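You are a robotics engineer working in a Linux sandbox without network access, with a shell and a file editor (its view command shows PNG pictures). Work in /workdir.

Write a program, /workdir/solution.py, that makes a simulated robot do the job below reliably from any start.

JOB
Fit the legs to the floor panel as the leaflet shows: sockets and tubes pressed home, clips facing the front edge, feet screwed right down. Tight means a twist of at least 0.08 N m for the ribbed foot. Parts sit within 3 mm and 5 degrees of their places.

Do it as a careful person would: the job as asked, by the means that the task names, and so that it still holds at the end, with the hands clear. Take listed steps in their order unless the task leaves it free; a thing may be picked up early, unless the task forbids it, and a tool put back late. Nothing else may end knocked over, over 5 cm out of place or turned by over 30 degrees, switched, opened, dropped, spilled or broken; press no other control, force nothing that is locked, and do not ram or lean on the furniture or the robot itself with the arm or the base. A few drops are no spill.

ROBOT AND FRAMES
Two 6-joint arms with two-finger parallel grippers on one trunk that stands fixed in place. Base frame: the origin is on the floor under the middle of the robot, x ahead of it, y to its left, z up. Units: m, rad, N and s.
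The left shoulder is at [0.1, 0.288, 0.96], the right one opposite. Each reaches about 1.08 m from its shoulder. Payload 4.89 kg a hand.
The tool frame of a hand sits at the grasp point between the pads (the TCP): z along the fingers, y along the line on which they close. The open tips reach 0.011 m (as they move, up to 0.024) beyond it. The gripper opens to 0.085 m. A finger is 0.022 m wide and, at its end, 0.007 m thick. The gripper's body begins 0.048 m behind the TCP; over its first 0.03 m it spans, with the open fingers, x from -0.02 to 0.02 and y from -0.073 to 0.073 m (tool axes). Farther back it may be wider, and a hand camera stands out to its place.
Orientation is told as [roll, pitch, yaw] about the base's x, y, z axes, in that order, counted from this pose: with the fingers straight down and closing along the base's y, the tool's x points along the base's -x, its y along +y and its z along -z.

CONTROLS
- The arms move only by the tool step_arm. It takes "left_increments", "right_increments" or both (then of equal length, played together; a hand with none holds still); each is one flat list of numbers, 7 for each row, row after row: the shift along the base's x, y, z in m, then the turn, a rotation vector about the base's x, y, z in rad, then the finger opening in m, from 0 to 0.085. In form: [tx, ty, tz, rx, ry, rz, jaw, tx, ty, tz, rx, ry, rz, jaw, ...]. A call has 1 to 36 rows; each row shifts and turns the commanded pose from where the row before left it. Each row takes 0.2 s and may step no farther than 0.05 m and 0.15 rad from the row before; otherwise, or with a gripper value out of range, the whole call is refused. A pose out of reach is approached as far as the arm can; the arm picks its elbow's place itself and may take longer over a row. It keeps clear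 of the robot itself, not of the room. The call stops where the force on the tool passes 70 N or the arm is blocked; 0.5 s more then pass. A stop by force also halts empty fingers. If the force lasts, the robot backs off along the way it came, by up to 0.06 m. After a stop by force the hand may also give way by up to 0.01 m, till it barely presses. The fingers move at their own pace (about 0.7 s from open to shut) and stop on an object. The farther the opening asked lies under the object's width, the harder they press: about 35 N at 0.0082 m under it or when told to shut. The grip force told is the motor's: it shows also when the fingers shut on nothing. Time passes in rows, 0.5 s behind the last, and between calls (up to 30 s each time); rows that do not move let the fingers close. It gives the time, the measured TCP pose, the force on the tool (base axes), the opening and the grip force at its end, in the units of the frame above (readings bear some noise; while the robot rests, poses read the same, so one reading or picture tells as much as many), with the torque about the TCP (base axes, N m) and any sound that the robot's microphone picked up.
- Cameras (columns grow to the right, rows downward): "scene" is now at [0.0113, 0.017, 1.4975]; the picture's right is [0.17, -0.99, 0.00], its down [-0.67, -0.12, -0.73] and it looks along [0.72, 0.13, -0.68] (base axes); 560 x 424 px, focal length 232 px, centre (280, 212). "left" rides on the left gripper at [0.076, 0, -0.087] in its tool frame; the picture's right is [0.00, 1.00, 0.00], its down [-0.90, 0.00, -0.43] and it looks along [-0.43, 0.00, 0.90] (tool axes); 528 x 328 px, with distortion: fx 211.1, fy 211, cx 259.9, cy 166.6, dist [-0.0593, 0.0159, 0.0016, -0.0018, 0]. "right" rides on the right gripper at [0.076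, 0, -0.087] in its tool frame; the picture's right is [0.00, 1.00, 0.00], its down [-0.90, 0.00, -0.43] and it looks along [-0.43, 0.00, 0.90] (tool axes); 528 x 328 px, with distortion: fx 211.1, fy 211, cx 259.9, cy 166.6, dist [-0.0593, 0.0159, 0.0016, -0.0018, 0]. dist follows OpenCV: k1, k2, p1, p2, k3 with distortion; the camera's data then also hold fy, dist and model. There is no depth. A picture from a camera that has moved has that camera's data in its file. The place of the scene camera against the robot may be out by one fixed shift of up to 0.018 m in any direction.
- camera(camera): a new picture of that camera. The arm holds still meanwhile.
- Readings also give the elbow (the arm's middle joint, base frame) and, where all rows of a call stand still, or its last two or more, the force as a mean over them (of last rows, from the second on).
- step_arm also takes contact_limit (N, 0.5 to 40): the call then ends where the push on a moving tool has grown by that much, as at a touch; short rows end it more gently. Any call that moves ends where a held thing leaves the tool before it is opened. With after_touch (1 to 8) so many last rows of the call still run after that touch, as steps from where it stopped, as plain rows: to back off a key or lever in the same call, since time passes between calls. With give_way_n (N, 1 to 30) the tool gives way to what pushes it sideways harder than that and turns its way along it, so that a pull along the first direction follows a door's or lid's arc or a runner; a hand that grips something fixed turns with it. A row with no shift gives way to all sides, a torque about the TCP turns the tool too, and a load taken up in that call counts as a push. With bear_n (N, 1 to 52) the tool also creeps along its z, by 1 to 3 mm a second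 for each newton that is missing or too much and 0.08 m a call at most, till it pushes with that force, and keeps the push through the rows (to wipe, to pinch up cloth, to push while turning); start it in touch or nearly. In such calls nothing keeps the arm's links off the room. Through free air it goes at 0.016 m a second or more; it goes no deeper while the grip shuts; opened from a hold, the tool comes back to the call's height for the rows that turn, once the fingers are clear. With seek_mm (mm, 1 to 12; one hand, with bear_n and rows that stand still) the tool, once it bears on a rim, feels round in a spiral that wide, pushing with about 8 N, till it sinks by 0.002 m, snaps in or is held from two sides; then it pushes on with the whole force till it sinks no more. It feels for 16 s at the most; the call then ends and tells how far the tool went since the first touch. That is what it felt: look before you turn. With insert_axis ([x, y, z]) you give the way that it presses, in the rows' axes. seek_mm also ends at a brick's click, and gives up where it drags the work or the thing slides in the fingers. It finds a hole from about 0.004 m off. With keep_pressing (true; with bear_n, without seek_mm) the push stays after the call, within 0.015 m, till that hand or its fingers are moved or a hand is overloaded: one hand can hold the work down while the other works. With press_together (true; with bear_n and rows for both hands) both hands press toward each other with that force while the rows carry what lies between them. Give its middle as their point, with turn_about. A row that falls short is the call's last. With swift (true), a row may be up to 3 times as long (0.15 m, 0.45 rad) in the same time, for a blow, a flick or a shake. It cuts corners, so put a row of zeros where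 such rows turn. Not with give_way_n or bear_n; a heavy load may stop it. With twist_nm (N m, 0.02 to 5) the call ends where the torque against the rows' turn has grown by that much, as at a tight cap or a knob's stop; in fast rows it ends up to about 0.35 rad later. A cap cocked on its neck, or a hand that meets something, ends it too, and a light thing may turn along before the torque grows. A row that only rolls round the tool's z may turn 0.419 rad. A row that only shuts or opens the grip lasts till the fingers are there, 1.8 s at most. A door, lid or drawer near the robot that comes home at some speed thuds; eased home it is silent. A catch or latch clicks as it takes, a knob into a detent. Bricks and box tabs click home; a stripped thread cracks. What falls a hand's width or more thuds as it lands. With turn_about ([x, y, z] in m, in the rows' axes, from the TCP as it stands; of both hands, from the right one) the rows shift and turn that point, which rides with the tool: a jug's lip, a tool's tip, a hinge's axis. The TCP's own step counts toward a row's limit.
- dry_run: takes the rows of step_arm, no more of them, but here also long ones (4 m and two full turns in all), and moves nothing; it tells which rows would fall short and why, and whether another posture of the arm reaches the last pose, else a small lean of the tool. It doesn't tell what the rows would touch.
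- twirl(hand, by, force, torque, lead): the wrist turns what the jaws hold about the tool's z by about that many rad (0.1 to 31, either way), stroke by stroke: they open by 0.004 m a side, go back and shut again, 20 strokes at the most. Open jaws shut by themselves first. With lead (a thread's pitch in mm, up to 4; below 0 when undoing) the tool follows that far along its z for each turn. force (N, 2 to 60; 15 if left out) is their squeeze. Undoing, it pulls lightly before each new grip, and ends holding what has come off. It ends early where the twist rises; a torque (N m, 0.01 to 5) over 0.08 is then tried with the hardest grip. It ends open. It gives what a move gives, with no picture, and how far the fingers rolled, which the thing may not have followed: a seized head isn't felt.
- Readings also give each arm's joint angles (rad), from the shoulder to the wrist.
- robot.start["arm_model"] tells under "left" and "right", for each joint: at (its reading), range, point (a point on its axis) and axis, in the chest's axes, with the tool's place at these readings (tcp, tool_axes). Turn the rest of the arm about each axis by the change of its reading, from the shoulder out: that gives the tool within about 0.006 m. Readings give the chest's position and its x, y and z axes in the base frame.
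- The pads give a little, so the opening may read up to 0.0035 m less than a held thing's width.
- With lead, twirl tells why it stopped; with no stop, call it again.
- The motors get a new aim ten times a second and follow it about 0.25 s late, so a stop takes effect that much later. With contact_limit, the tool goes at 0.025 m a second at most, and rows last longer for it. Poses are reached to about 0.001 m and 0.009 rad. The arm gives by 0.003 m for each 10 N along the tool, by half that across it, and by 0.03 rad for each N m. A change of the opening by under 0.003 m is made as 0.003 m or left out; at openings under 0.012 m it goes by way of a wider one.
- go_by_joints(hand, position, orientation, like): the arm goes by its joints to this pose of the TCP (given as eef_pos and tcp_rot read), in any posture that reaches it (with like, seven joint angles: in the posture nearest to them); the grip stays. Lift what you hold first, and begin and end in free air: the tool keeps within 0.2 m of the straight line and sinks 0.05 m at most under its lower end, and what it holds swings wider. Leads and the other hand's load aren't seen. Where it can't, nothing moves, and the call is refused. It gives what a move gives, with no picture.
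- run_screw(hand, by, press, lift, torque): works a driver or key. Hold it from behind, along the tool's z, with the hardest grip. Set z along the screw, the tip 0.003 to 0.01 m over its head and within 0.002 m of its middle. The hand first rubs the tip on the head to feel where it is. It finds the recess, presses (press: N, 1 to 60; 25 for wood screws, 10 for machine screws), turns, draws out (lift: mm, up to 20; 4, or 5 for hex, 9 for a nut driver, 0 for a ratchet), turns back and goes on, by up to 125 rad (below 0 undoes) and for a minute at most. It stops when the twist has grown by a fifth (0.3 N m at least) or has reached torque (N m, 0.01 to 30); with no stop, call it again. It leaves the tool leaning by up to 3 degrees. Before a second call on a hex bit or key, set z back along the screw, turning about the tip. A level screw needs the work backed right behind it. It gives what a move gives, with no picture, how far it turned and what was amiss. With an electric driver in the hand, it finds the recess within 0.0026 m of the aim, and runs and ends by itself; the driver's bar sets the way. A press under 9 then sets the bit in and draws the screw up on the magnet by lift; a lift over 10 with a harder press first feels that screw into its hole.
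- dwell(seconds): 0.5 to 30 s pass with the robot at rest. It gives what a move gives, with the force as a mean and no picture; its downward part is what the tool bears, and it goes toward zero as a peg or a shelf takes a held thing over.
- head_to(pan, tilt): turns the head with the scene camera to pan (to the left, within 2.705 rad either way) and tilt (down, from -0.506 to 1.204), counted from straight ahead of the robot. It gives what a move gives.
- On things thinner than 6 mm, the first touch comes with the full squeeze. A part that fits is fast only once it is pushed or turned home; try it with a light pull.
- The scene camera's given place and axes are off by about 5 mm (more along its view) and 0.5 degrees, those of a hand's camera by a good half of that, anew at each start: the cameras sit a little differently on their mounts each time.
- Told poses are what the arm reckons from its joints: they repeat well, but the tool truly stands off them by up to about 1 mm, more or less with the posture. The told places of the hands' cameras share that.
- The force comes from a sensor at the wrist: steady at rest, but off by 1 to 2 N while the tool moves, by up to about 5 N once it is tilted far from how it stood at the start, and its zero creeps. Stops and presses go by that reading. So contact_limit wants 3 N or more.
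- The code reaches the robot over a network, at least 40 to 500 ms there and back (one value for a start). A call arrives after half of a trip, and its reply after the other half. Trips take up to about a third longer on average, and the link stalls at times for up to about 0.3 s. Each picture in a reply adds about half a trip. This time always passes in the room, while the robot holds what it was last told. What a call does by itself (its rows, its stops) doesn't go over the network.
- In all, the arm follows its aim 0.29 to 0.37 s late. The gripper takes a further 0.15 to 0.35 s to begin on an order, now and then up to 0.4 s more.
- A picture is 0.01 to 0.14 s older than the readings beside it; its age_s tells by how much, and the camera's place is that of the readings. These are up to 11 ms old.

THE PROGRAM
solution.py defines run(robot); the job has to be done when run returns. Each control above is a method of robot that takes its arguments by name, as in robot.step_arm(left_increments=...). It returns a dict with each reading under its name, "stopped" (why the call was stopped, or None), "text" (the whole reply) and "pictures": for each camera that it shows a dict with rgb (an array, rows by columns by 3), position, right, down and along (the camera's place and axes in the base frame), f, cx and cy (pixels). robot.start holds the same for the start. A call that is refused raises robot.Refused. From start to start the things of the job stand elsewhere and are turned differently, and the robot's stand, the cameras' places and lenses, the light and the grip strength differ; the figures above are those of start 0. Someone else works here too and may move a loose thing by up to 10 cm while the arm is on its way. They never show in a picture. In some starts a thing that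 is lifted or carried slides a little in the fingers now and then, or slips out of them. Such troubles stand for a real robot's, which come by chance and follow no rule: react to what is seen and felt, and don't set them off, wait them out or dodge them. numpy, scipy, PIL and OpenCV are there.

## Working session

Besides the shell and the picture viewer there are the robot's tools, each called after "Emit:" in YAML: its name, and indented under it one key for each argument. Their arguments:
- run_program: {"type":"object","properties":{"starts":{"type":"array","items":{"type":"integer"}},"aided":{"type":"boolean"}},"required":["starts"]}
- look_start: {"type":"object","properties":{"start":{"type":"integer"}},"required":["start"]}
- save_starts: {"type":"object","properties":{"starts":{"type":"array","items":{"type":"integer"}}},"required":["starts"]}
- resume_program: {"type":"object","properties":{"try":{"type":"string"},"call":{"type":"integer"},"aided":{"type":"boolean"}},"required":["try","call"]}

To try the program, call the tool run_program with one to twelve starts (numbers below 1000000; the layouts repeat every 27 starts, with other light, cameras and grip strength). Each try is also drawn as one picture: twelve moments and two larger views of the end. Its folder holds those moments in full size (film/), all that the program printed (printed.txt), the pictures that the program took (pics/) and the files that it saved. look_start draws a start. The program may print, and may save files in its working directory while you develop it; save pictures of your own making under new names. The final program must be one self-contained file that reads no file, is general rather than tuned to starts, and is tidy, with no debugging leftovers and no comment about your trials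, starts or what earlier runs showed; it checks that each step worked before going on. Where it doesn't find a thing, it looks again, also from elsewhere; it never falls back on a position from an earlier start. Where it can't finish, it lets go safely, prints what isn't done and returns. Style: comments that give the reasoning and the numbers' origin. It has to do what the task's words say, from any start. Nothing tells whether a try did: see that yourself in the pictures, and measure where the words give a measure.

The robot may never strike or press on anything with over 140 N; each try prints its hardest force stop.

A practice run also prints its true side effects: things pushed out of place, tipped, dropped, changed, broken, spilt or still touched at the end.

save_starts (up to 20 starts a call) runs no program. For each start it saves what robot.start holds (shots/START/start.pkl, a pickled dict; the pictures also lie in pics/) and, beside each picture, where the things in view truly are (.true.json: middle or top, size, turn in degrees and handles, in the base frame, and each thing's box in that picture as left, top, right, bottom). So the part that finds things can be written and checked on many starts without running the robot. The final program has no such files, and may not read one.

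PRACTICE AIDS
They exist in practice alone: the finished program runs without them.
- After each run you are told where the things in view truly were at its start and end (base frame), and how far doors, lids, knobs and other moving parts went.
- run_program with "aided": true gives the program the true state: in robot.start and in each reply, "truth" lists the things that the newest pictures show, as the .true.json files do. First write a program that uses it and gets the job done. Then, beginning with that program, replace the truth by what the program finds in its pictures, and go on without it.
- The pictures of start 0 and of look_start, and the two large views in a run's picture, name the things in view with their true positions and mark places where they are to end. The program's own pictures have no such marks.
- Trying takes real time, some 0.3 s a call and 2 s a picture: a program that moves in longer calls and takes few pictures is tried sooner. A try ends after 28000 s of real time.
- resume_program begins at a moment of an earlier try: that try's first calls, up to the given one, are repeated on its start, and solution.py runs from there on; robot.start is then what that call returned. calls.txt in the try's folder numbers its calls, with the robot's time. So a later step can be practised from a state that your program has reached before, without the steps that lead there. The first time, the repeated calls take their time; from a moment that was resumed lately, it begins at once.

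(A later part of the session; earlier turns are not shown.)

Emit:
run_program:
  starts: [17,18]
  aided: true

```text
start 17: the program ran to its end; ended at 1147 s after 469 calls; force stops 0; side effects: none; picture: runs/036_start17/film.png
truly, at the start (base frame, m): plinth clip middle [0.898, 0.593, 0.766], turned -78.0 degrees; plinth clip middle [0.914, -0.177, 0.766], turned -158.0 degrees; leg socket middle [0.727, 0.482, 0.771], turned -90.0 degrees; leg tube middle [0.915, 0.46, 0.804], turned -90.0 degrees; ribbed foot middle [0.82, 0.482, 0.778], turned -90.0 degrees; leg socket middle [0.727, 0.577, 0.771], turned -90.0 degrees; leg tube middle [0.915, 0.525, 0.804], turned -90.0 degrees; ribbed foot middle [0.82, 0.577, 0.778], turned -90.0 degrees; leg socket middle [0.727, -0.042, 0.771], turned -90.0 degrees; leg tube middle [0.915, -0.02, 0.804], turned -90.0 degrees; ribbed foot middle [0.82, -0.042, 0.778], turned -90.0 degrees; leg socket middle [0.727, -0.137, 0.771], turned -90.0 degrees; leg tube middle [0.915, -0.085, 0.804], turned -90.0 degrees; ribbed foot middle [0.82, -0.137, 0.778], turned -90.0 degrees
truly, at the end (base frame, m): plinth clip middle [0.743, 0.355, 0.81], turned -91.0 degrees; plinth clip middle [0.744, 0.085, 0.81], turned -90.0 degrees; leg socket middle [0.89, 0.355, 0.778], turned -99.0 degrees; leg tube middle [0.89, 0.355, 0.827], turned 90.0 degrees; ribbed foot middle [0.89, 0.355, 0.881], turned 115.0 degrees; leg socket middle [0.75, 0.355, 0.778], turned -108.0 degrees; leg tube middle [0.75, 0.355, 0.827], turned 109.0 degrees; ribbed foot middle [0.75, 0.355, 0.881], turned 110.0 degrees; leg socket middle [0.89, 0.085, 0.778], turned -77.0 degrees; leg tube middle [0.89, 0.086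, 0.827], turned -77.0 degrees; ribbed foot middle [0.89, 0.086, 0.881], turned -91.0 degrees; leg socket middle [0.75, 0.085, 0.778], turned -77.0 degrees; leg tube middle [0.75, 0.085, 0.827], turned -75.0 degrees; ribbed foot middle [0.75, 0.085, 0.881], turned -74.0 degrees
truly, parts that move: laser bracket slides from 0 (shut) to 160 (open) mm: -0 at the start, -0 to -0 on the way, -0 at the end

start 18: the program ran to its end; ended at 1110 s after 476 calls; force stops 0; side effects: none; picture: runs/036_start18/film.png
truly, at the start (base frame, m): plinth clip middle [0.904, 0.569, 0.766], turned -78.0 degrees; plinth clip middle [0.913, -0.208, 0.766], turned -90.0 degrees; leg socket middle [0.727, 0.432, 0.771], turned -90.0 degrees; leg tube middle [0.915, 0.41, 0.804], turned -90.0 degrees; ribbed foot middle [0.82, 0.432, 0.778], turned -90.0 degrees; leg socket middle [0.727, 0.527, 0.771], turned -90.0 degrees; leg tube middle [0.915, 0.475, 0.804], turned -90.0 degrees; ribbed foot middle [0.82, 0.527, 0.778], turned -90.0 degrees; leg socket middle [0.727, -0.092, 0.771], turned -90.0 degrees; leg tube middle [0.915, -0.07, 0.804], turned -90.0 degrees; ribbed foot middle [0.82, -0.092, 0.778], turned -90.0 degrees; leg socket middle [0.727, -0.187, 0.771], turned -90.0 degrees; leg tube middle [0.915, -0.135, 0.804], turned -90.0 degrees; ribbed foot middle [0.82, -0.187, 0.778], turned -90.0 degrees; unit floor panel middle [0.82, 0.17, 0.761], turned -90.0 degrees; leg kit board middle [0.815, 0.17, 0.758], turned -90.0 degrees
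truly, at the end (base frame, m): plinth clip middle [0.743, 0.305, 0.81], turned -90.0 degrees; plinth clip middle [0.743, 0.035, 0.81], turned -91.0 degrees; leg socket middle [0.89, 0.305, 0.778], turned -100.0 degrees; leg tube middle [0.89, 0.305, 0.827], turned -127.0 degrees; ribbed foot middle [0.89, 0.305, 0.881], turned -98.0 degrees; leg socket middle [0.75, 0.305, 0.778], turned -107.0 degrees; leg tube middle [0.75, 0.305, 0.827], turned 114.0 degrees; ribbed foot middle [0.75, 0.305, 0.881], turned 110.0 degrees; leg socket middle [0.89, 0.035, 0.778], turned -78.0 degrees; leg tube middle [0.89, 0.035, 0.827], turned -115.0 degrees; ribbed foot middle [0.89, 0.035, 0.881], turned -74.0 degrees; leg socket middle [0.75, 0.035, 0.778], turned -76.0 degrees; leg tube middle [0.75, 0.035, 0.827], turned 144.0 degrees; ribbed foot middle [0.75, 0.035, 0.881], turned 147.0 degrees
```

```bash
cd /workdir; cut -c1-150 runs/036_start17/log.txt | head -230
```

```text
panel [0.8195 0.2196 0.7695] 0.04 (34, np.float64(0.4786434447187618)) [array([-0.5,  1. , -1.2, -5.7, -4.8, -4.6]), array([-1.3, -1.4,  2.7, -0.1,  1
found 14 [0.96 0.92 0.89 0.79 0.91 0.9  0.88 0.86 0.85 0.85 0.82 0.82 1.   0.98] cpu 19.776830557
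socket rear right
      p016 near [0.83 0.83 1.  ] socket [ 0.7269 -0.0421  0.7895] err [-0.1 -0.1 -0.5] tilt 0.0/0
      p017 held [0.67 0.62 0.8 ] socket [0.8998 0.0815 0.867 ] err [ 1.2 -1.4 -5. ] tilt 2.1/0
      p017 leg [1.   1.   0.91] hole [0.8897 0.0845 0.7695] ?
    119.6 l miss [-0.6  0.1  0.6] | [0.8891 0.0854 0.8049] h-0.21 l2.0 F[0.5 0.2 0.1] o0.0409
    121.5 l peck 0 touched False depth 13.3 [2.  0.5 2.8] | [0.8895 0.0851 0.7882] h-0.20 l2.1 F[2.5 0.7 2.9] o0.0409
      [call 49 128.5 heard 'snap']
    128.5 l pressed 23 ['snap'] | [0.89   0.0852 0.7865] h-0.20 l2.5 F[-1.9  0.7 21. ] o0.0409
   leg rear right [ 0.1 -0.2  0. ] ['snap']
socket rear left
      p018 near [0.79 0.79 1.  ] socket [0.7264 0.4816 0.7895] err [-0.6 -0.4 -0.5] tilt 0.0/0
      p019 held [0.79 0.8  0.7 ] socket [0.9018 0.3552 0.8713] err [ 0.1  0.  -0.7] tilt 0.9/0
      p019 leg [0.99 0.99 1.  ] hole [0.8896 0.3547 0.7695] ?
    152.7 l miss [-0.3 -0.1  0.5] | [0.8891 0.355  0.8009] h0.10 l0.2 F[0.2 0.5 0.4] o0.0395
    154.7 l peck 0 touched True depth 9.4 [ 0.2 -0.2  1.5] | [0.8891 0.3552 0.788 ] h0.10 l0.2 F[0.4 0.3 1.9] o0.0395
      [call 67 161.7 heard 'snap']
    161.7 l pressed 23 ['snap'] | [0.8894 0.3551 0.7868] h0.10 l0.4 F[-2.4  0.5 21. ] o0.0395
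   leg rear left [0.3 0.1 0. ] ['snap']
socket front right
      p020 near [0.85 0.85 1.  ] socket [ 0.7267 -0.1374  0.7895] err [-0.3 -0.4 -0.5] tilt 0.0/0
      p021 held [0.91 0.91 0.72] socket [0.7603 0.0893 0.8717] err [ 0.1 -0.  -1.3] tilt 1.1/1
      p021 leg [1. 1. 1.] hole [0.7493 0.0844 0.7695] ?
    190.9 r miss [-0.   0.2 -0.2] | [0.75   0.0847 0.8025] h0.45 l0.1 F[ 0.8  0.4 -0.5] o0.0399
    195.6 r peck 0 touched True depth 10.2 [-0.7 -0.3  1.4] | [0.7502 0.0851 0.7881] h0.45 l0.1 F[0.1 0.1 0.9] o0.0399
      [call 88 202.6 heard 'snap']
    202.6 r pressed 23 ['snap'] | [0.75   0.085  0.7871] h0.46 l0.4 F[-1.5  0.  19.7] o0.0399
   leg front right [-0.3 -0.2  0. ] ['snap']
socket front left
      p022 near [0.78 0.78 1.  ] socket [0.7268 0.5764 0.7895] err [-0.2 -0.6 -0.5] tilt 0.0/0
      p023 held [0.95 0.95 0.7 ] socket [0.7615 0.3552 0.8713] err [-0.2  0.1 -0.7] tilt 0.8/1
      p023 leg [0.98 0.98 1.  ] hole [0.7497 0.3549 0.7695] ?
    232.9 l miss [ 0.4 -0.1 -0.1] | [0.748  0.3553 0.8024] h0.08 l-0.2 F[0.4 0.3 0.2] o0.0409
    234.9 l peck 0 touched True depth 9.8 [ 0.8 -0.2  1.7] | [0.7486 0.3553 0.7885] h0.08 l-0.0 F[1.2 0.1 1.9] o0.0409
      [call 107 241.9 heard 'snap']
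    241.9 l pressed 23 ['snap'] | [0.7491 0.3554 0.7871] h0.08 l0.2 F[-2.5  0.3 20.7] o0.0409
   leg front left [0.3 0.3 0. ] ['snap']
tube rear right
      p024 near [0.81 0.81 1.  ] tube [ 0.915  -0.0205  0.8565] err [-0.  -0.5 -0.5] tilt 0.0/0
      p025 held [0.79 0.76 0.82] tube [0.8902 0.0836 0.9654] err [ 0.3 -1.1 -0.6] tilt 0.3/1
      p025 leg [0.89 0.89 0.91] socket [0.8892 0.0846 0.7955] err [-0.7 -0.3 -0.5] tilt 0.1/0
    264.9 l miss [-0.3 -0.5  0.2] | [0.8891 0.0857 0.8854] h-0.20 l14.0 F[ 0.8 -0.2  0. ] o0.0318
    267.4 l peck 0 touched True depth 20.5 [0.4 0.  2.3] | [0.8896 0.0853 0.861 ] h-0.20 l14.2 F[ 1.2 -0.2  2.3] o0.0318
    280.9 l rim 1.6 | [0.8986 0.0827 0.8932] h-0.21 l6.2 F[0.3 0.6 1.4] o0.0217
      [call 133 286.2 heard 'snap']
    286.2 l pressed 19 ['snap'] | [0.8989 0.0821 0.8913] h-0.21 l6.4 F[-0.9  1.  16.6] o0.0220
    287.9 l rim after 1.1 [ 0.2 -0.7 -0.1] | [0.8988 0.0826 0.8927] h-0.21 l6.2 F[ 0.8 -0.4  0.4] o0.0217
   leg rear right [-0.3 -0.   0. ] ['snap']
tube rear left
      p026 near [0.81 0.81 1.  ] tube [0.9149 0.4596 0.8567] err [-0.1 -0.4 -0.3] tilt 0.0/0
      p027 held [0.73 0.62 0.76] tube [0.8896 0.3541 0.966 ] err [-0.1 -0.5  0. ] tilt 0.5/0
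      p027 leg [0.89 0.89 0.7 ] socket [0.889  0.355  0.7955] err [-1.   0.  -0.5] tilt 0.1/0
    308.8 l miss [-0.8  0.4 -0.2] | [0.8887 0.3537 0.8845] h0.10 l0.3 F[0.7 0.2 0.5] o0.0318
    311.4 l peck 0 touched True depth 19.7 [-0.4  0.9  1.2] | [0.8883 0.3545 0.8606] h0.10 l0.3 F[0.3 1.1 1.7] o0.0318
    324.8 l rim 1.8 | [0.8892 0.3551 0.8923] h0.10 l0.1 F[0.5 0.2 2.2] o0.0217
      [call 159 330.1 heard 'snap']
    330.1 l pressed 19 ['snap'] | [0.8894 0.3553 0.8909] h0.10 l0.3 F[-2.9  0.1 16. ] o0.0220
    331.8 l rim after 1.2 [-0.2  1.1 -0.2] | [0.8893 0.3552 0.8917] h0.10 l0.1 F[0.5 0.7 0.3] o0.0217
   leg rear left [-0.4  0.4  0. ] ['snap']
tube front right
      p028 near [0.8 0.8 1. ] tube [ 0.9154 -0.0853  0.8565] err [ 0.4 -0.3 -0.5] tilt 0.0/0
      p029 held [0.83 0.83 0.79] tube [0.7485 0.0844 0.9661] err [-0.3  0.2  0.1] tilt 0.3/0
      p029 leg [0.95 0.95 0.76] socket [0.7495 0.0844 0.7955] err [-0.5 -0.6 -0.5] tilt 0.0/0
    360.6 r miss [0.2 0.4 0. ] | [0.7488 0.0841 0.8854] h0.45 l5.8 F[ 0.7  0.1 -0.5] o0.0311
    363.1 r peck 0 touched True depth 20.0 [0.1 0.4 2. ] | [0.749  0.0844 0.8614] h0.46 l5.9 F[0.8 0.5 1.5] o0.0311
    385.4 l rim 1.6 | [0.7495 0.0848 0.8921] h-0.28 l0.2 F[0.6 0.8 2.3] o0.0217
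      [call 187 390.7 heard 'snap']
    390.7 l pressed 19 ['snap'] | [0.7497 0.0847 0.8909] h-0.28 l0.5 F[-0.8  1.9 18. ] o0.0220
    392.4 l rim after 1.2 [ 0.   0.5 -0.3] | [0.7496 0.0847 0.8917] h-0.28 l0.2 F[0.5 0.9 0.3] o0.0217
   leg front right [-0.1 -0.1  0. ] ['snap']
tube front left
      p030 near [0.74 0.74 1.  ] tube [0.9152 0.5248 0.8565] err [ 0.2 -0.2 -0.5] tilt 0.0/0
      p031 held [0.87 0.87 0.61] tube [0.7497 0.3545 0.9658] err [-0.3 -0.5 -0.2] tilt 0.0/0
      p031 leg [0.92 0.93 0.7 ] socket [0.7488 0.3546 0.7955] err [-1.2 -0.3 -0.5] tilt 0.0/0
    415.9 l miss [-0.4 -0.3 -0.3] | [0.7499 0.355  0.8852] h0.08 l0.2 F[0.7 0.1 0.3] o0.0311
    418.4 l peck 0 touched True depth 20.0 [-0.4  0.1  2. ] | [0.7495 0.3544 0.8609] h0.08 l0.3 F[0.3 0.2 2.3] o0.0311
    427.7 l rim 1.6 | [0.749  0.3547 0.8921] h0.07 l0.3 F[0.4 0.5 2. ] o0.0220
      [call 211 432.9 heard 'snap']
    432.9 l pressed 19 ['snap'] | [0.7495 0.3544 0.8906] h0.07 l0.6 F[ 0.1  0.3 16.8] o0.0220
    434.7 l rim after 1.6 [ 0.1 -0.3  0.1] | [0.7486 0.3545 0.8921] h0.07 l0.3 F[0.9 0.5 0.5] o0.0220
   leg front left [-0.5  0.1  0. ] ['snap']
clip front right
      p032 near [0.98 0.98 1.  ] clip [ 0.9168 -0.1849  0.7695] err [ 0.2 -1.4 -0.5] tilt 0.0/0 dyaw -0.6
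      p033 held [0.94 0.95 0.88] clip [0.7784 0.0783 0.9612] err [ 0.4 -0.6 -0.8] tilt 0.5/0 dyaw -0.3
      p033 leg [0.8  0.8  0.68] tube [0.7503 0.0845 0.8785] err [ 0.2 -0.5 -0.5] tilt 0.0/0
    463.8 r miss [-0.4 -0.1 -0. ] | [0.7509 0.0847 0.9049] h0.01 l-0.2 F[ 0.8  0.3 -0.8] o0.0416
    468.8 r peck 0 touched False depth 74.5 [0.  0.2 0.5] | [0.7509 0.0849 0.8264] h0.01 l-0.2 F[ 0.8  0.5 -0.3] o0.0416
   leg front right [ 0.7 -0.   0. ] ['snap']
clip front left
      p034 near [0.96 0.96 1.  ] clip [0.9046 0.5936 0.7696] err [-0.3 -0.9 -0.4] tilt 0.0/0 dyaw 0.2
      p035 held [0.93 0.92 0.87] clip [0.7877 0.3536 0.9623] err [-1.4 -0.3  0.3] tilt 0.5/0 dyaw 1.1
      p035 leg [0.68 0.68 0.76] tube [0.7491 0.3547 0.8785] err [-0.9 -0.3 -0.5] tilt 0.0/0
    498.4 l miss [-0.4 -0.2 -0.4] | [0.7503 0.3553 0.9018] h0.01 l-0.1 F[ 0.1 -0.1  0.8] o0.0416
    503.4 l peck 0 touched False depth 74.3 [-0.1  0.4  0.1] | [0.7502 0.3549 0.8231] h0.01 l-0.1 F[0.  0.3 0.9] o0.0416
   leg front left [-0.2  0.1  0. ] ['snap']
foot rear right
      p036 near [0.81 0.81 1.  ] foot [ 0.8194 -0.042   0.8013] err [-0.6  0.  -0.7] tilt 0.0/0
      p037 held [0.67 0.67 0.67] foot [0.8895 0.084  0.991 ] err [-0.2  0.  -1. ] tilt 0.8/0
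      p037 leg [0.72 0.72 0.78] tube [0.89   0.085  0.8785] err [ 0.   0.  -0.5] tilt 0.0/0
    525.8 l miss [-0.6  0.6 -0.3] | [0.8895 0.0851 0.9246] h-0.20 l6.3 F[0.3 0.2 0.3] o0.0539
    527.4 l peck 0 touched False depth 3.9 [0.3 0.1 0.1] | [0.8893 0.0854 0.9164] h-0.20 l6.2 F[0.6 0.3 0.4] o0.0532
    530.5 l strokes 0.17 0.92 -1.68 | [0.8895 0.0859 0.9599] h-0.21 l6.1 F[0.6 0.  0.1] o0.0668
    542.6 l top 0.1 | [0.8954 0.0924 0.9338] h0.92 l9.9 F[1.2 0.2 1.5] o0.0367
    547.9 l left 14.1 sank 1.9 [-1.1  0.6  3. ] ['snap'] | [0.8889 0.076  0.9319] h-1.68 l9.9 F[0.2 0.6 4.2] o0.0367
    559.0 l left 12.6 sank 1.5 [-0.8  0.3  3. ] ['snap'] | [0.8891 0.0763 0.9304] h-1.68 l10.1 F[0.5 0.3 4.2] o0.0367
    570.1 l left 11.0 sank 1.6 [-1.1 -0.6  4.5] ['snap'] | [0.8888 0.0761 0.9288] h-1.68 l10.0 F[ 0.2 -0.6  5.7] o0.0367
    581.2 l left 9.3 sank 1.7 [-1.4 -0.5  3. ] ['snap'] | [0.8886 0.0759 0.9271] h-1.68 l10.2 F[-0.1 -0.5  4.2] o0.0367
    592.2 l left 7.6 sank 1.7 [-1.7 -0.6  4.6] ['snap'] | [0.8885 0.076  0.9254] h-1.68 l10.1 F[-0.4 -0.6  5.8] o0.0367
    603.3 l left 6.1 sank 1.5 [-0.8  0.   3.1] ['snap'] | [0.8893 0.0762 0.9239] h-1.68 l10.0 F[0.5 0.  4.3] o0.0367
    614.4 l left 4.3 sank 1.8 [-2.3  0.9  4.5] ['snap'] | [0.8885 0.0757 0.9221] h-1.68 l10.0 F[-1.   0.9  5.7] o0.0367
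    625.5 l left 2.8 sank 1.5 [-1.5 -0.8  3.3] ['snap'] | [0.8887 0.076  0.9206] h-1.68 l10.0 F[-0.2 -0.8  4.5] o0.0367
    636.5 l left 1.2 sank 1.6 [-1.4 -0.8  3.1] ['snap'] | [0.8884 0.076  0.919 ] h-1.68 l10.1 F[-0.1 -0.8  4.3] o0.0367
    647.6 l left -0.3 sank 1.5 [-1.  -0.1  4.8] ['snap'] | [0.8893 0.0761 0.9175] h-1.68 l10.0 F[ 0.3 -0.1  6. ] o0.0367
    658.7 l left -0.2 sank -0.1 [-0.4  0.4  4. ] ['snap'] | [0.889  0.0768 0.9176] h-1.69 l10.1 F[0.9 0.4 5.2] o0.0367
      p038 leg [0.76 0.76 1.  ] foot [0.8898 0.0857 0.9045] err [-0.1 -0.4 -0.5] tilt 0.2/0
    667.0 l off 0.51 (middle -0.47) | [0.89   0.0856 0.8972] h-0.18 l10.0 F[ 0.8 -0.1  0.5] o0.0689
    670.9 l off 0.25 (middle -0.47) | [0.8898 0.0859 0.8975] h-0.18 l10.0 F[ 0.5  0.2 -0.2] o0.0689
    674.3 l off 0.15 (middle -0.47) | [0.8898 0.086  0.8976] h-0.18 l10.0 F[0.9 0.  0.1] o0.0689
    676.8 l gripped [-0.5  0.2 -2.5] ['snap'] | [0.8897 0.086  0.898 ] h-0.19 l10.0 F[1.  0.2 2.7] o0.0536
    677.9 l twist 0.15 [-0.9  0.4 -3.1] | [0.8897 0.086  0.8979] h-0.21 l10.1 F[1.3 0.3 3.3] o0.0536
    679.0 l twist 0.14 [-0.5  0.9 -3. ] | [0.8896 0.086  0.8979] h-0.23 l10.1 F[1.1 0.9 3.1] o0.0536
    680.2 l twist 0.15 [-0.8  1.  -2.8] | [0.8895 0.086  0.8979] h-0.27 l10.1 F[1.5 0.9 3. ] o0.0536
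    681.3 l twist 0.15 [-1.1  0.5 -3.3] | [0.8895 0.086  0.8979] h-0.30 l10.1 F[1.5 0.3 3.5] o0.0536
    682.5 l twist 0.76 [-1.9  0.  -2.7] | [0.8896 0.0861 0.8979] h-0.31 l10.1 F[ 2.2 -0.4  3.1] o0.0536
    685.4 l tight True ['snap'] | [0.8895 0.0858 0.9441] h-0.33 l9.6 F[ 0.6  0.2 -0.1] o0.0679
   leg rear right [0.2 1.  0. ] ['snap']
foot rear left
      p039 near [0.86 0.86 1.  ] foot [0.8194 0.4817 0.8013] err [-0.6 -0.3 -0.7] tilt 0.0/0
      p040 held [0.73 0.71 0.67] foot [0.8888 0.3541 0.992 ] err [ 0.2  0.2 -1. ] tilt 0.9/0
      p040 leg [0.75 0.75 0.76] tube [0.8896 0.355  0.8785] err [-0.4  0.1 -0.5] tilt 0.0/0
    704.9 l miss [-0.7 -0.1 -0. ] | [0.8891 0.3556 0.9231] h0.10 l0.4 F[0.5 0.9 0.6] o0.0532
    706.5 l peck 0 touched False depth 3.9 [-0.2 -0.5 -0.5] | [0.8887 0.3555 0.9152] h0.10 l0.4 F[0.3 0.4 0.1] o0.0532
    709.3 l strokes 0.00 2.92 -2.73 | [0.8881 0.3554 0.9601] h0.10 l0.4 F[0.  0.4 0. ] o0.0668
    722.7 l top -0.3 | [0.89   0.3554 0.9317] h2.92 l-0.1 F[0.  0.4 1.9] o0.0367
    728.0 l left 12.9 sank 3.1 [ 0.3 -0.2  2.7] ['snap'] | [0.8895 0.3556 0.9286] h-2.73 l0.1 F[0.7 0.2 3. ] o0.0367
      [call 321 736.2 heard 'pop']
    739.1 l left 9.4 sank 3.5 [-1.   0.2  4. ] ['snap', 'pop'] | [0.8895 0.3548 0.9251] h-2.73 l0.2 F[-0.6  0.6  4.3] o0.0367
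    750.2 l left 6.2 sank 3.2 [-1.   0.5  4.2] ['snap', 'pop'] | [0.8891 0.3555 0.9219] h-2.73 l-0.1 F[-0.6  0.9  4.5] o0.0367
    761.3 l left 2.6 sank 3.6 [-0.1  1.1  4.3] ['snap', 'pop'] | [0.8894 0.3554 0.9183] h-2.73 l-0.0 F[0.3 1.5 4.6] o0.0367
    772.4 l left 0.4 sank 2.2 [-0.3 -0.3  3. ] ['snap', 'pop'] | [0.8902 0.3548 0.9161] h-2.73 l-0.0 F[0.1 0.1 3.3] o0.0367
    783.5 l left -0.1 sank 0.5 [0.4 0.1 3.1] ['snap', 'pop'] | [0.8896 0.3546 0.9156] h-2.73 l-0.0 F[0.8 0.5 3.4] o0.0367
    785.2 l SIDE Pose(point=array([0.88958362, 0.35504426, 0.84746013]), heading=np.float64(-0.7761610423460571), lean=np.float64(0.9599310885968813))
      [call 340 804.3 heard 'snap']
    804.3 l pressed 8 ['snap', 'pop', 'snap'] | [0.8894 0.3548 0.8478] h-0.77 l55.2 F[-0.6  1.9  5.7] o0.0308
      p041 leg [0.74 0.74 1.  ] foot [0.8893 0.3552 0.9046] err [-0.6  0.2 -0.4] tilt 0.1/0
    816.2 l off 0.96 (middle -0.46) | [0.8902 0.355  0.897 ] h0.30 l0.1 F[0.7 0.3 0.6] o0.0679
    820.1 l off -0.16 (middle -0.46) | [0.8893 0.3559 0.8973] h0.30 l0.1 F[0.5 0.1 0.6] o0.0679
    822.6 l gripped [-0.3  0.1  0.1] ['snap', 'pop', 'snap'] | [0.8894 0.3554 0.8976] h0.30 l0.1 F[0.8 0.3 0.5] o0.0532
    823.7 l twist 0.12 [-0.4  0.4 -0.1] | [0.8894 0.3554 0.8976] h0.27 l0.1 F[0.8 0.6 0.7] o0.0532
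    824.8 l twist 0.14 [ 0.1 -0.6  0.2] | [0.8892 0.3554 0.8978] h0.24 l0.1 F[ 0.5 -0.5  0.4] o0.0532
    826.0 l twist 0.15 [ 0.1 -0.3 -0. ] | [0.8892 0.3553 0.8978] h0.21 l0.1 F[ 0.5 -0.2  0.6] o0.0532
    828.9 l tight True ['snap', 'pop', 'snap'] | [0.889  0.3553 0.9441] h0.21 l0.1 F[0.2 0.3 0.3] o0.0683
   leg rear left [-0.1  0.6  0. ] ['snap', 'pop', 'snap']
foot front right
      p042 near [0.89 0.89 1.  ] foot [ 0.8199 -0.1378  0.8013] err [-0.1 -0.8 -0.7] tilt 0.0/0
      p043 held [0.73 0.73 0.66] foot [0.7505 0.085  0.9902] err [-0.2  0.2 -1.8] tilt 0.8/0
      p043 leg [0.77 0.77 0.76] tube [0.7503 0.0849 0.8785] err [ 0.2 -0.1 -0.5] tilt 0.0/0
    856.3 r miss [-0.6  0.7  0. ] | [0.7498 0.0837 0.9242] h0.46 l0.2 F[ 0.2  0.6 -0.6] o0.0528
    857.6 r peck 0 touched False depth 3.4 [ 0.2 -0.2  0.1] | [0.7496 0.0839 0.9168] h0.46 l0.2 F[ 0.4  0.4 -0.5] o0.0528
    833.9 l strokes 0.00 2.55 -3.10 | [0.5205 0.5404 1.0399] h-0.00 l-0.3 F[0.7 0.  0.6] o0.0683
    880.3 l top -0.2 | [0.7497 0.0851 0.9318] h2.55 l-0.0 F[0.6 0.2 1. ] o0.0364
    885.6 l left 12.4 sank 3.6 [-0.6  0.4  3.7] ['snap'] | [0.7497 0.0851 0.9282] h-3.11 l-0.0 F[-0.1  0.6  4.7] o0.0367
    896.8 l left 9.0 sank 3.4 [-0.9  0.2  3.3] ['snap'] | [0.7501 0.0851 0.9248] h-3.10 l-0.0 F[-0.4  0.4  4.3] o0.0364
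    907.9 l left 5.2 sank 3.8 [-1.2  0.2  3.3] ['snap'] | [0.7503 0.0849 0.921 ] h-3.10 l-0.1 F[-0.7  0.4  4.3] o0.0367
    919.0 l left 1.7 sank 3.5 [-0.7  0.5  3.6] ['snap'] | [0.7505 0.0854 0.9175] h-3.10 l-0.2 F[-0.2  0.7  4.6] o0.0367
    930.1 l left 0.0 sank 1.7 [ 0.  -0.1  5.3] ['snap'] | [0.7506 0.0853 0.9158] h-3.11 l-0.0 F[0.5 0.1 6.3] o0.0367
    941.2 l left 0.2 sank -0.2 [0.1 0.4 2.6] ['snap'] | [0.7501 0.0846 0.916 ] h-3.11 l-0.0 F[0.6 0.6 3.6] o0.0364
      p044 leg [0.83 0.83 1.  ] foot [0.7497 0.0849 0.9047] err [-0.2 -0.1 -0.3] tilt 0.2/0
    950.5 l off 0.33 (middle -0.46) | [0.7509 0.085  0.8978] h-0.07 l-0.0 F[0.5 0.  0.6] o0.0683
    954.4 l off 0.49 (middle -0.46) | [0.75   0.0849 0.8978] h-0.07 l-0.0 F[0.  0.1 0.4] o0.0683
    957.9 l off -0.60 (middle -0.46) | [0.7499 0.086  0.8977] h-0.07 l-0.0 F[0.7 0.2 0.5] o0.0683
    961.4 l off -0.48 (middle -0.46) | [0.7496 0.0859 0.8983] h-0.07 l-0.0 F[ 0.6 -0.1  0.5] o0.0683
    967.3 l gripped [ 0.3 -0.3 -2.8] ['snap'] | [0.7501 0.0854 0.8982] h-0.07 l0.1 F[0.4 0.  3.3] o0.0539
    968.4 l twist 0.82 [ 0.8 -0.5 -2.9] | [0.75   0.0853 0.8982] h-0.07 l0.1 F[-0.1 -0.1  3.4] o0.0539
    971.3 l tight True ['snap'] | [0.7499 0.0854 0.9448] h-0.10 l0.1 F[0.2 0.6 0. ] o0.0679
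   leg front right [0.1 0.4 0. ] ['snap']
foot front left
      p045 near [0.88 0.88 1.  ] foot [0.8193 0.5767 0.8016] err [-0.7 -0.3 -0.4] tilt 0.0/0
      p046 held [0.78 0.78 0.69] foot [0.7499 0.3549 0.9916] err [ 0.1 -0.2 -1.4] tilt 0.5/1
      p046 leg [0.74 0.74 0.76] tube [0.7499 0.3548 0.8785] err [-0.1 -0.2 -0.5] tilt 0.0/0
    992.4 l miss [-0.4 -0.3 -0.7] | [0.7491 0.3553 0.9243] h0.08 l0.1 F[0.4 0.4 1.3] o0.0539
    993.9 l peck 0 touched False depth 4.2 [-0.1 -0.1 -0.7] | [0.7484 0.3552 0.9154] h0.08 l0.1 F[0.3 0.3 0.6] o0.0539
    996.8 l strokes 0.00 2.91 -2.74 | [0.7484 0.355  0.9599] h0.08 l0.1 F[0.6 0.5 0.2] o0.0661
   1011.3 l top 0.1 | [0.7501 0.3548 0.9321] h2.90 l-0.1 F[0.4 0.  1.5] o0.0360
      [call 426 1016.6 heard 'pop']
   1016.6 l left 12.6 sank 3.4 [-0.9 -0.2  4.3] ['snap', 'pop'] | [0.7496 0.3553 0.9287] h-2.74 l0.1 F[-0.1  0.5  5. ] o0.0364
   1027.7 l left 8.9 sank 3.7 [-1.2 -0.1  4.5] ['snap', 'pop'] | [0.7499 0.3549 0.925 ] h-2.74 l0.2 F[-0.4  0.6  5.2] o0.0364
   1038.8 l left 6.1 sank 2.8 [-0.9  0.2  3.4] ['snap', 'pop'] | [0.7496 0.3548 0.9222] h-2.75 l-0.0 F[-0.1  0.9  4.1] o0.0364
   1050.1 l left 2.2 sank 3.9 [-0.9 -0.7  4.2] ['snap', 'pop'] | [0.7502 0.355  0.9183] h-2.74 l0.1 F[-0.1  0.   4.9] o0.0364
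   1061.2 l left 0.0 sank 2.2 [ 0.  -0.6  3.1] ['snap', 'pop'] | [0.7499 0.3548 0.9161] h-2.74 l-0.0 F[0.8 0.1 3.8] o0.0360
   1072.3 l left -0.2 sank 0.2 [ 0.1 -0.3  3.1] ['snap', 'pop'] | [0.7495 0.3542 0.9159] h-2.75 l-0.0 F[0.9 0.4 3.8] o0.0364
   1074.1 l SIDE Pose(point=array([0.749923  , 0.3547895 , 0.84746013]), heading=np.float64(-0.09410845364909355), lean=np.float64(1.0471975511965976)
      [call 446 1095.1 heard 'snap']
   1095.1 l pressed 23 ['snap', 'pop', 'snap'] | [0.7498 0.3549 0.8476] h-0.10 l60.3 F[-2.7 -1.4 18.4] o0.0315
      p047 leg [0.81 0.81 1.  ] foot [0.7494 0.3546 0.9046] err [-0.6 -0.4 -0.4] tilt 0.2/0
   1107.1 l off 0.74 (middle -0.48) | [0.7504 0.3546 0.897 ] h0.28 l-0.0 F[0.8 0.  1. ] o0.0683
   1111.0 l off 0.32 (middle -0.48) | [0.7492 0.3547 0.898 ] h0.28 l0.1 F[0.5 0.6 1.2] o0.0683
   1114.4 l off -0.23 (middle -0.48) | [0.7493 0.3553 0.8973] h0.28 l0.1 F[0.3 0.1 0.8] o0.0683
   1116.9 l gripped [ 0.1 -0.2 -0. ] ['snap', 'pop', 'snap'] | [0.7493 0.3552 0.8977] h0.28 l0.1 F[ 0.3 -0.1  0.8] o0.0536
   1118.0 l twist 0.13 [0.1 0.1 0.3] | [0.7493 0.3552 0.8977] h0.26 l0.1 F[0.2 0.2 0.5] o0.0536
   1119.2 l twist 0.15 [ 0.  -0.5 -0. ] | [0.7493 0.3552 0.8977] h0.22 l0.1 F[ 0.4 -0.4  0.8] o0.0532
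   1122.0 l tight True ['snap', 'pop', 'snap'] | [0.749  0.3551 0.9439] h0.22 l0.1 F[0.4 0.3 0.3] o0.0689
   leg front left [-0.  0.  0.] ['snap', 'pop', 'snap']
[('rear right', ['foot', 'tube', 'socket'], True), ('rear left', ['foot', 'tube', 'socket'], True), ('front right', ['foot', 'tube', 'socket', 'clip']
cpu 38.349056168
```

```bash
cd /workdir && ls && wc -l src/* && cat src/10_parts.py
```

```text
aided1.py
body.py
fake.py
geo.py
lib0.py
mk.sh
mk_aided.sh
mk_exp.sh
mont.py
old
pics
py
runs
shots
solution.py
src
start0
truths.py
vt.py
  186 src/10_parts.py
  238 src/20_arm.py
  379 src/30_vision.py
  182 src/40_bench.py
  406 src/50_job.py
   77 src/90_debug.py
   77 src/95_truth.py
   34 src/exp1.py
   29 src/exp2.py
   51 src/exp3.py
   25 src/exp4.py
    5 src/exp5.py
   24 src/exp6.py
   23 src/exp7.py
   22 src/exp8.py
   17 src/exp9.py
   32 src/exp_base.py
 1807 total
"""Fit four legs to the floor panel: sockets, then tubes, then two clips, then feet.

All lengths are in metres and all angles in radians.
"""
import re
from collections import namedtuple
from functools import lru_cache
from itertools import permutations, product

import cv2
import numpy as np
from scipy.optimize import least_squares
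from scipy.spatial.transform import Rotation

UP = np.array([0.0, 0.0, 1.0])
DEG = np.pi / 180
UPRIGHT = 6 * DEG


class Trouble(Exception):
    """A step did not come out as it should."""


def wrap(angle):
    return (angle + np.pi) % (2 * np.pi) - np.pi


def unit(v):
    return v / np.linalg.norm(v, axis=-1, keepdims=True)


def level(heading):
    """The level unit vector with this heading."""
    return np.array([np.cos(heading), np.sin(heading), 0.0])


def heading_of(v):
    return np.arctan2(v[1], v[0])


def turn(vector):
    return Rotation.from_rotvec(vector).as_matrix()


def gap_xy(a, b):
    return np.hypot(a[0] - b[0], a[1] - b[1])


# ---------------------------------------------------------------- the kit

# A part's frame has its origin in the middle of its upper rim and z along its axis.
#   steps: (radius, lower z, upper z) of its round sections, the gripped one first
#   bore:  radius of the opening in its upper end
#   pinch: how far under the rim the pads take it
#   stock: height of the rim over the panel's face while it waits on the board
#   home:  that height once it is fitted
#   mouth: height of the opening (or tube end) that its lower end has to find
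Kind = namedtuple("Kind", "name black steps bore pinch stock home mouth")
SOCKET = Kind("socket", True, ((0.021, -0.022, 0), (0.029, -0.026, -0.022), (0.00675, -0.037, -0.026)),
              0.0173, 0.0085, 0.020, 0.026, 0.0)
TUBE = Kind("tube", True, ((0.016, -0.105, 0),), 0.013, 0.019, 0.087, 0.109, 0.026)
CLIP = Kind("clip", False, ((0.0208, -0.018, 0),), 0.0166, -0.0035, 0.0, 0.044, 0.109)
FOOT = Kind("foot", False, ((0.027, -0.012, 0), (0.018, -0.026, -0.012), (0.0115, -0.048, -0.026)),
            0.0267, 0.007, 0.032, 0.135, 0.109)
KINDS = (SOCKET, TUBE, CLIP, FOOT)
PLATE = np.array([[0.031, -0.022, -0.018], [0.035, 0.022, 0.010]])  # box on a clip's +x side
NECK = np.array([[0.019, -0.007, -0.018], [0.031, 0.007, 0.0]])     # joins the plate to the ring
BAND = 0.011            # how far under a tube's upper rim its grey band lies
PITCH = 0.004           # the foot's thread: four turns from the first bite to right down
THREAD = 4 * PITCH

# How else each kind can come to rest on level ground: (roll, pitch) in degrees, from its shape.
RESTS = {SOCKET: ((0, 26), (0, 110), (0, 180)), TUBE: ((0, 0), (0, 90)), FOOT: ((0, 0), (0, 67), (0, 180)),
         CLIP: ((0, 0), (0, 90), (0, 169), (90, 0), (-90, 0))}

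# The panel's frame has its origin in the middle of its face, with the front edge toward -x.
PANEL = np.array([[-0.115, -0.182, -0.018], [0.115, 0.182, 0.0]])
HOLES = np.array([[0.07, -0.135, 0], [0.07, 0.135, 0], [-0.07, -0.135, 0], [-0.07, 0.135, 0]])
HOLE_RADIUS = 0.0075
HOLE = Kind("hole", True, ((HOLE_RADIUS, 0, 0),), 0, 0, 0, 0, 0)
BOARD = np.array([[-0.150, -0.42, -0.030], [0.140, 0.42, -0.018]])  # what the kit lies on


def box_distance(points, box):
    out = np.maximum(box[0] - points, points - box[1])
    return np.linalg.norm(np.maximum(out, 0), axis=-1) + np.minimum(out.max(axis=-1), 0)


def round_distance(points, radius, low, high):
    across = np.hypot(points[..., 0], points[..., 1]) - radius
    along = np.maximum(low - points[..., 2], points[..., 2] - high)
    return (np.hypot(np.maximum(across, 0), np.maximum(along, 0))
            + np.minimum(np.maximum(across, along), 0))


@lru_cache(maxsize=200)
def ring(radius, z, count):
    a = np.arange(count) * 2 * np.pi / count
    return np.stack([radius * np.cos(a), radius * np.sin(a), np.full(count, float(z))], axis=1)


class Body:
    """A rigid thing with an origin and axes (columns) in the base frame."""

    def __init__(self, origin, axes=None):
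        self.origin = np.array(origin, float)
        self.axes = np.eye(3) if axes is None else axes

    def to_base(self, points):
        return self.origin + np.asarray(points) @ self.axes.T

    def to_own(self, points):
        return (np.asarray(points) - self.origin) @ self.axes

    @property
    def heading(self):
        return heading_of(self.axes[:, 0])

    @property
    def tilt(self):
        return np.arccos(np.clip(self.axes[2, 2], -1, 1))


class Part(Body):
    def __init__(self, kind, origin, axes=None):
        super().__init__(origin, axes)
        self.kind = kind

    @property
    def length(self):
        return -self.kind.steps[-1][1]

    @property
    def width(self):
        return 2 * self.kind.steps[0][0]

    @property
    def lower_end(self):
        return self.to_base([0, 0, -self.length])

    @property
    def middle(self):
        return self.to_base([0, 0, -self.length / 2])

    def distance(self, points):
        own = self.to_own(points)
        gaps = [round_distance(own, *step) for step in self.kind.steps]
        if self.kind is CLIP:
            gaps.append(box_distance(own, PLATE))
        return np.min(gaps, axis=0)

    def moved(self, shift, rotation=(0, 0, 0)):
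        """A copy, shifted and turned about its middle."""
        matrix = turn(rotation)
        return Part(self.kind, self.middle + shift + matrix @ (self.origin - self.middle), matrix @ self.axes)

    def overlaps(self, other):
        apart = np.linalg.norm(self.middle - other.middle)
        return apart < 0.02 or apart < 0.11 and other.distance(self.skin()).min() < -0.004

    def frame(self):
        """Level axes with x toward its heading, or toward where its top points if it has fallen."""
        return turn(UP * (heading_of(self.axes[:, 2]) if self.tilt > UPRIGHT else self.heading))

    def freedom(self):
        """How far it may be off, along and about those axes, from a guess at how it stands or lies."""
        if self.tilt > UPRIGHT:
            return [0.005, 0.005, 0.004, 0.15, 0.1, 0.15]
        return [0.004, 0.004, 0.0004, 0, 0, 0.15 * (self.kind is CLIP)]

    def pieces(self):
        """The corners of the convex pieces that show of it; upright, its lowest step is in a hole."""
        steps = self.kind.steps
        shown = steps if self.tilt > UPRIGHT else steps[:1 + (self.kind is SOCKET)]
        pieces = [np.concatenate([ring(radius, low, 32), ring(radius, high, 32)]) for radius, low, high in shown]
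        if self.kind is CLIP:
            pieces += [box_corners(PLATE), box_corners(NECK)]
        return [self.to_base(piece) for piece in pieces]

    def skin(self):
        """Points on its surface, in the base frame."""
        points = [ring(radius, z, 12) for radius, low, high in self.kind.steps
                  for z in np.linspace(low, high, 2 + int((high - low) / 0.025))]
        if self.kind is CLIP:
            points.append([[PLATE[1, 0], y, z] for y in (PLATE[0, 1], 0, PLATE[1, 1]) for z in PLATE[:, 2]])
        return self.to_base(np.concatenate(points))
```

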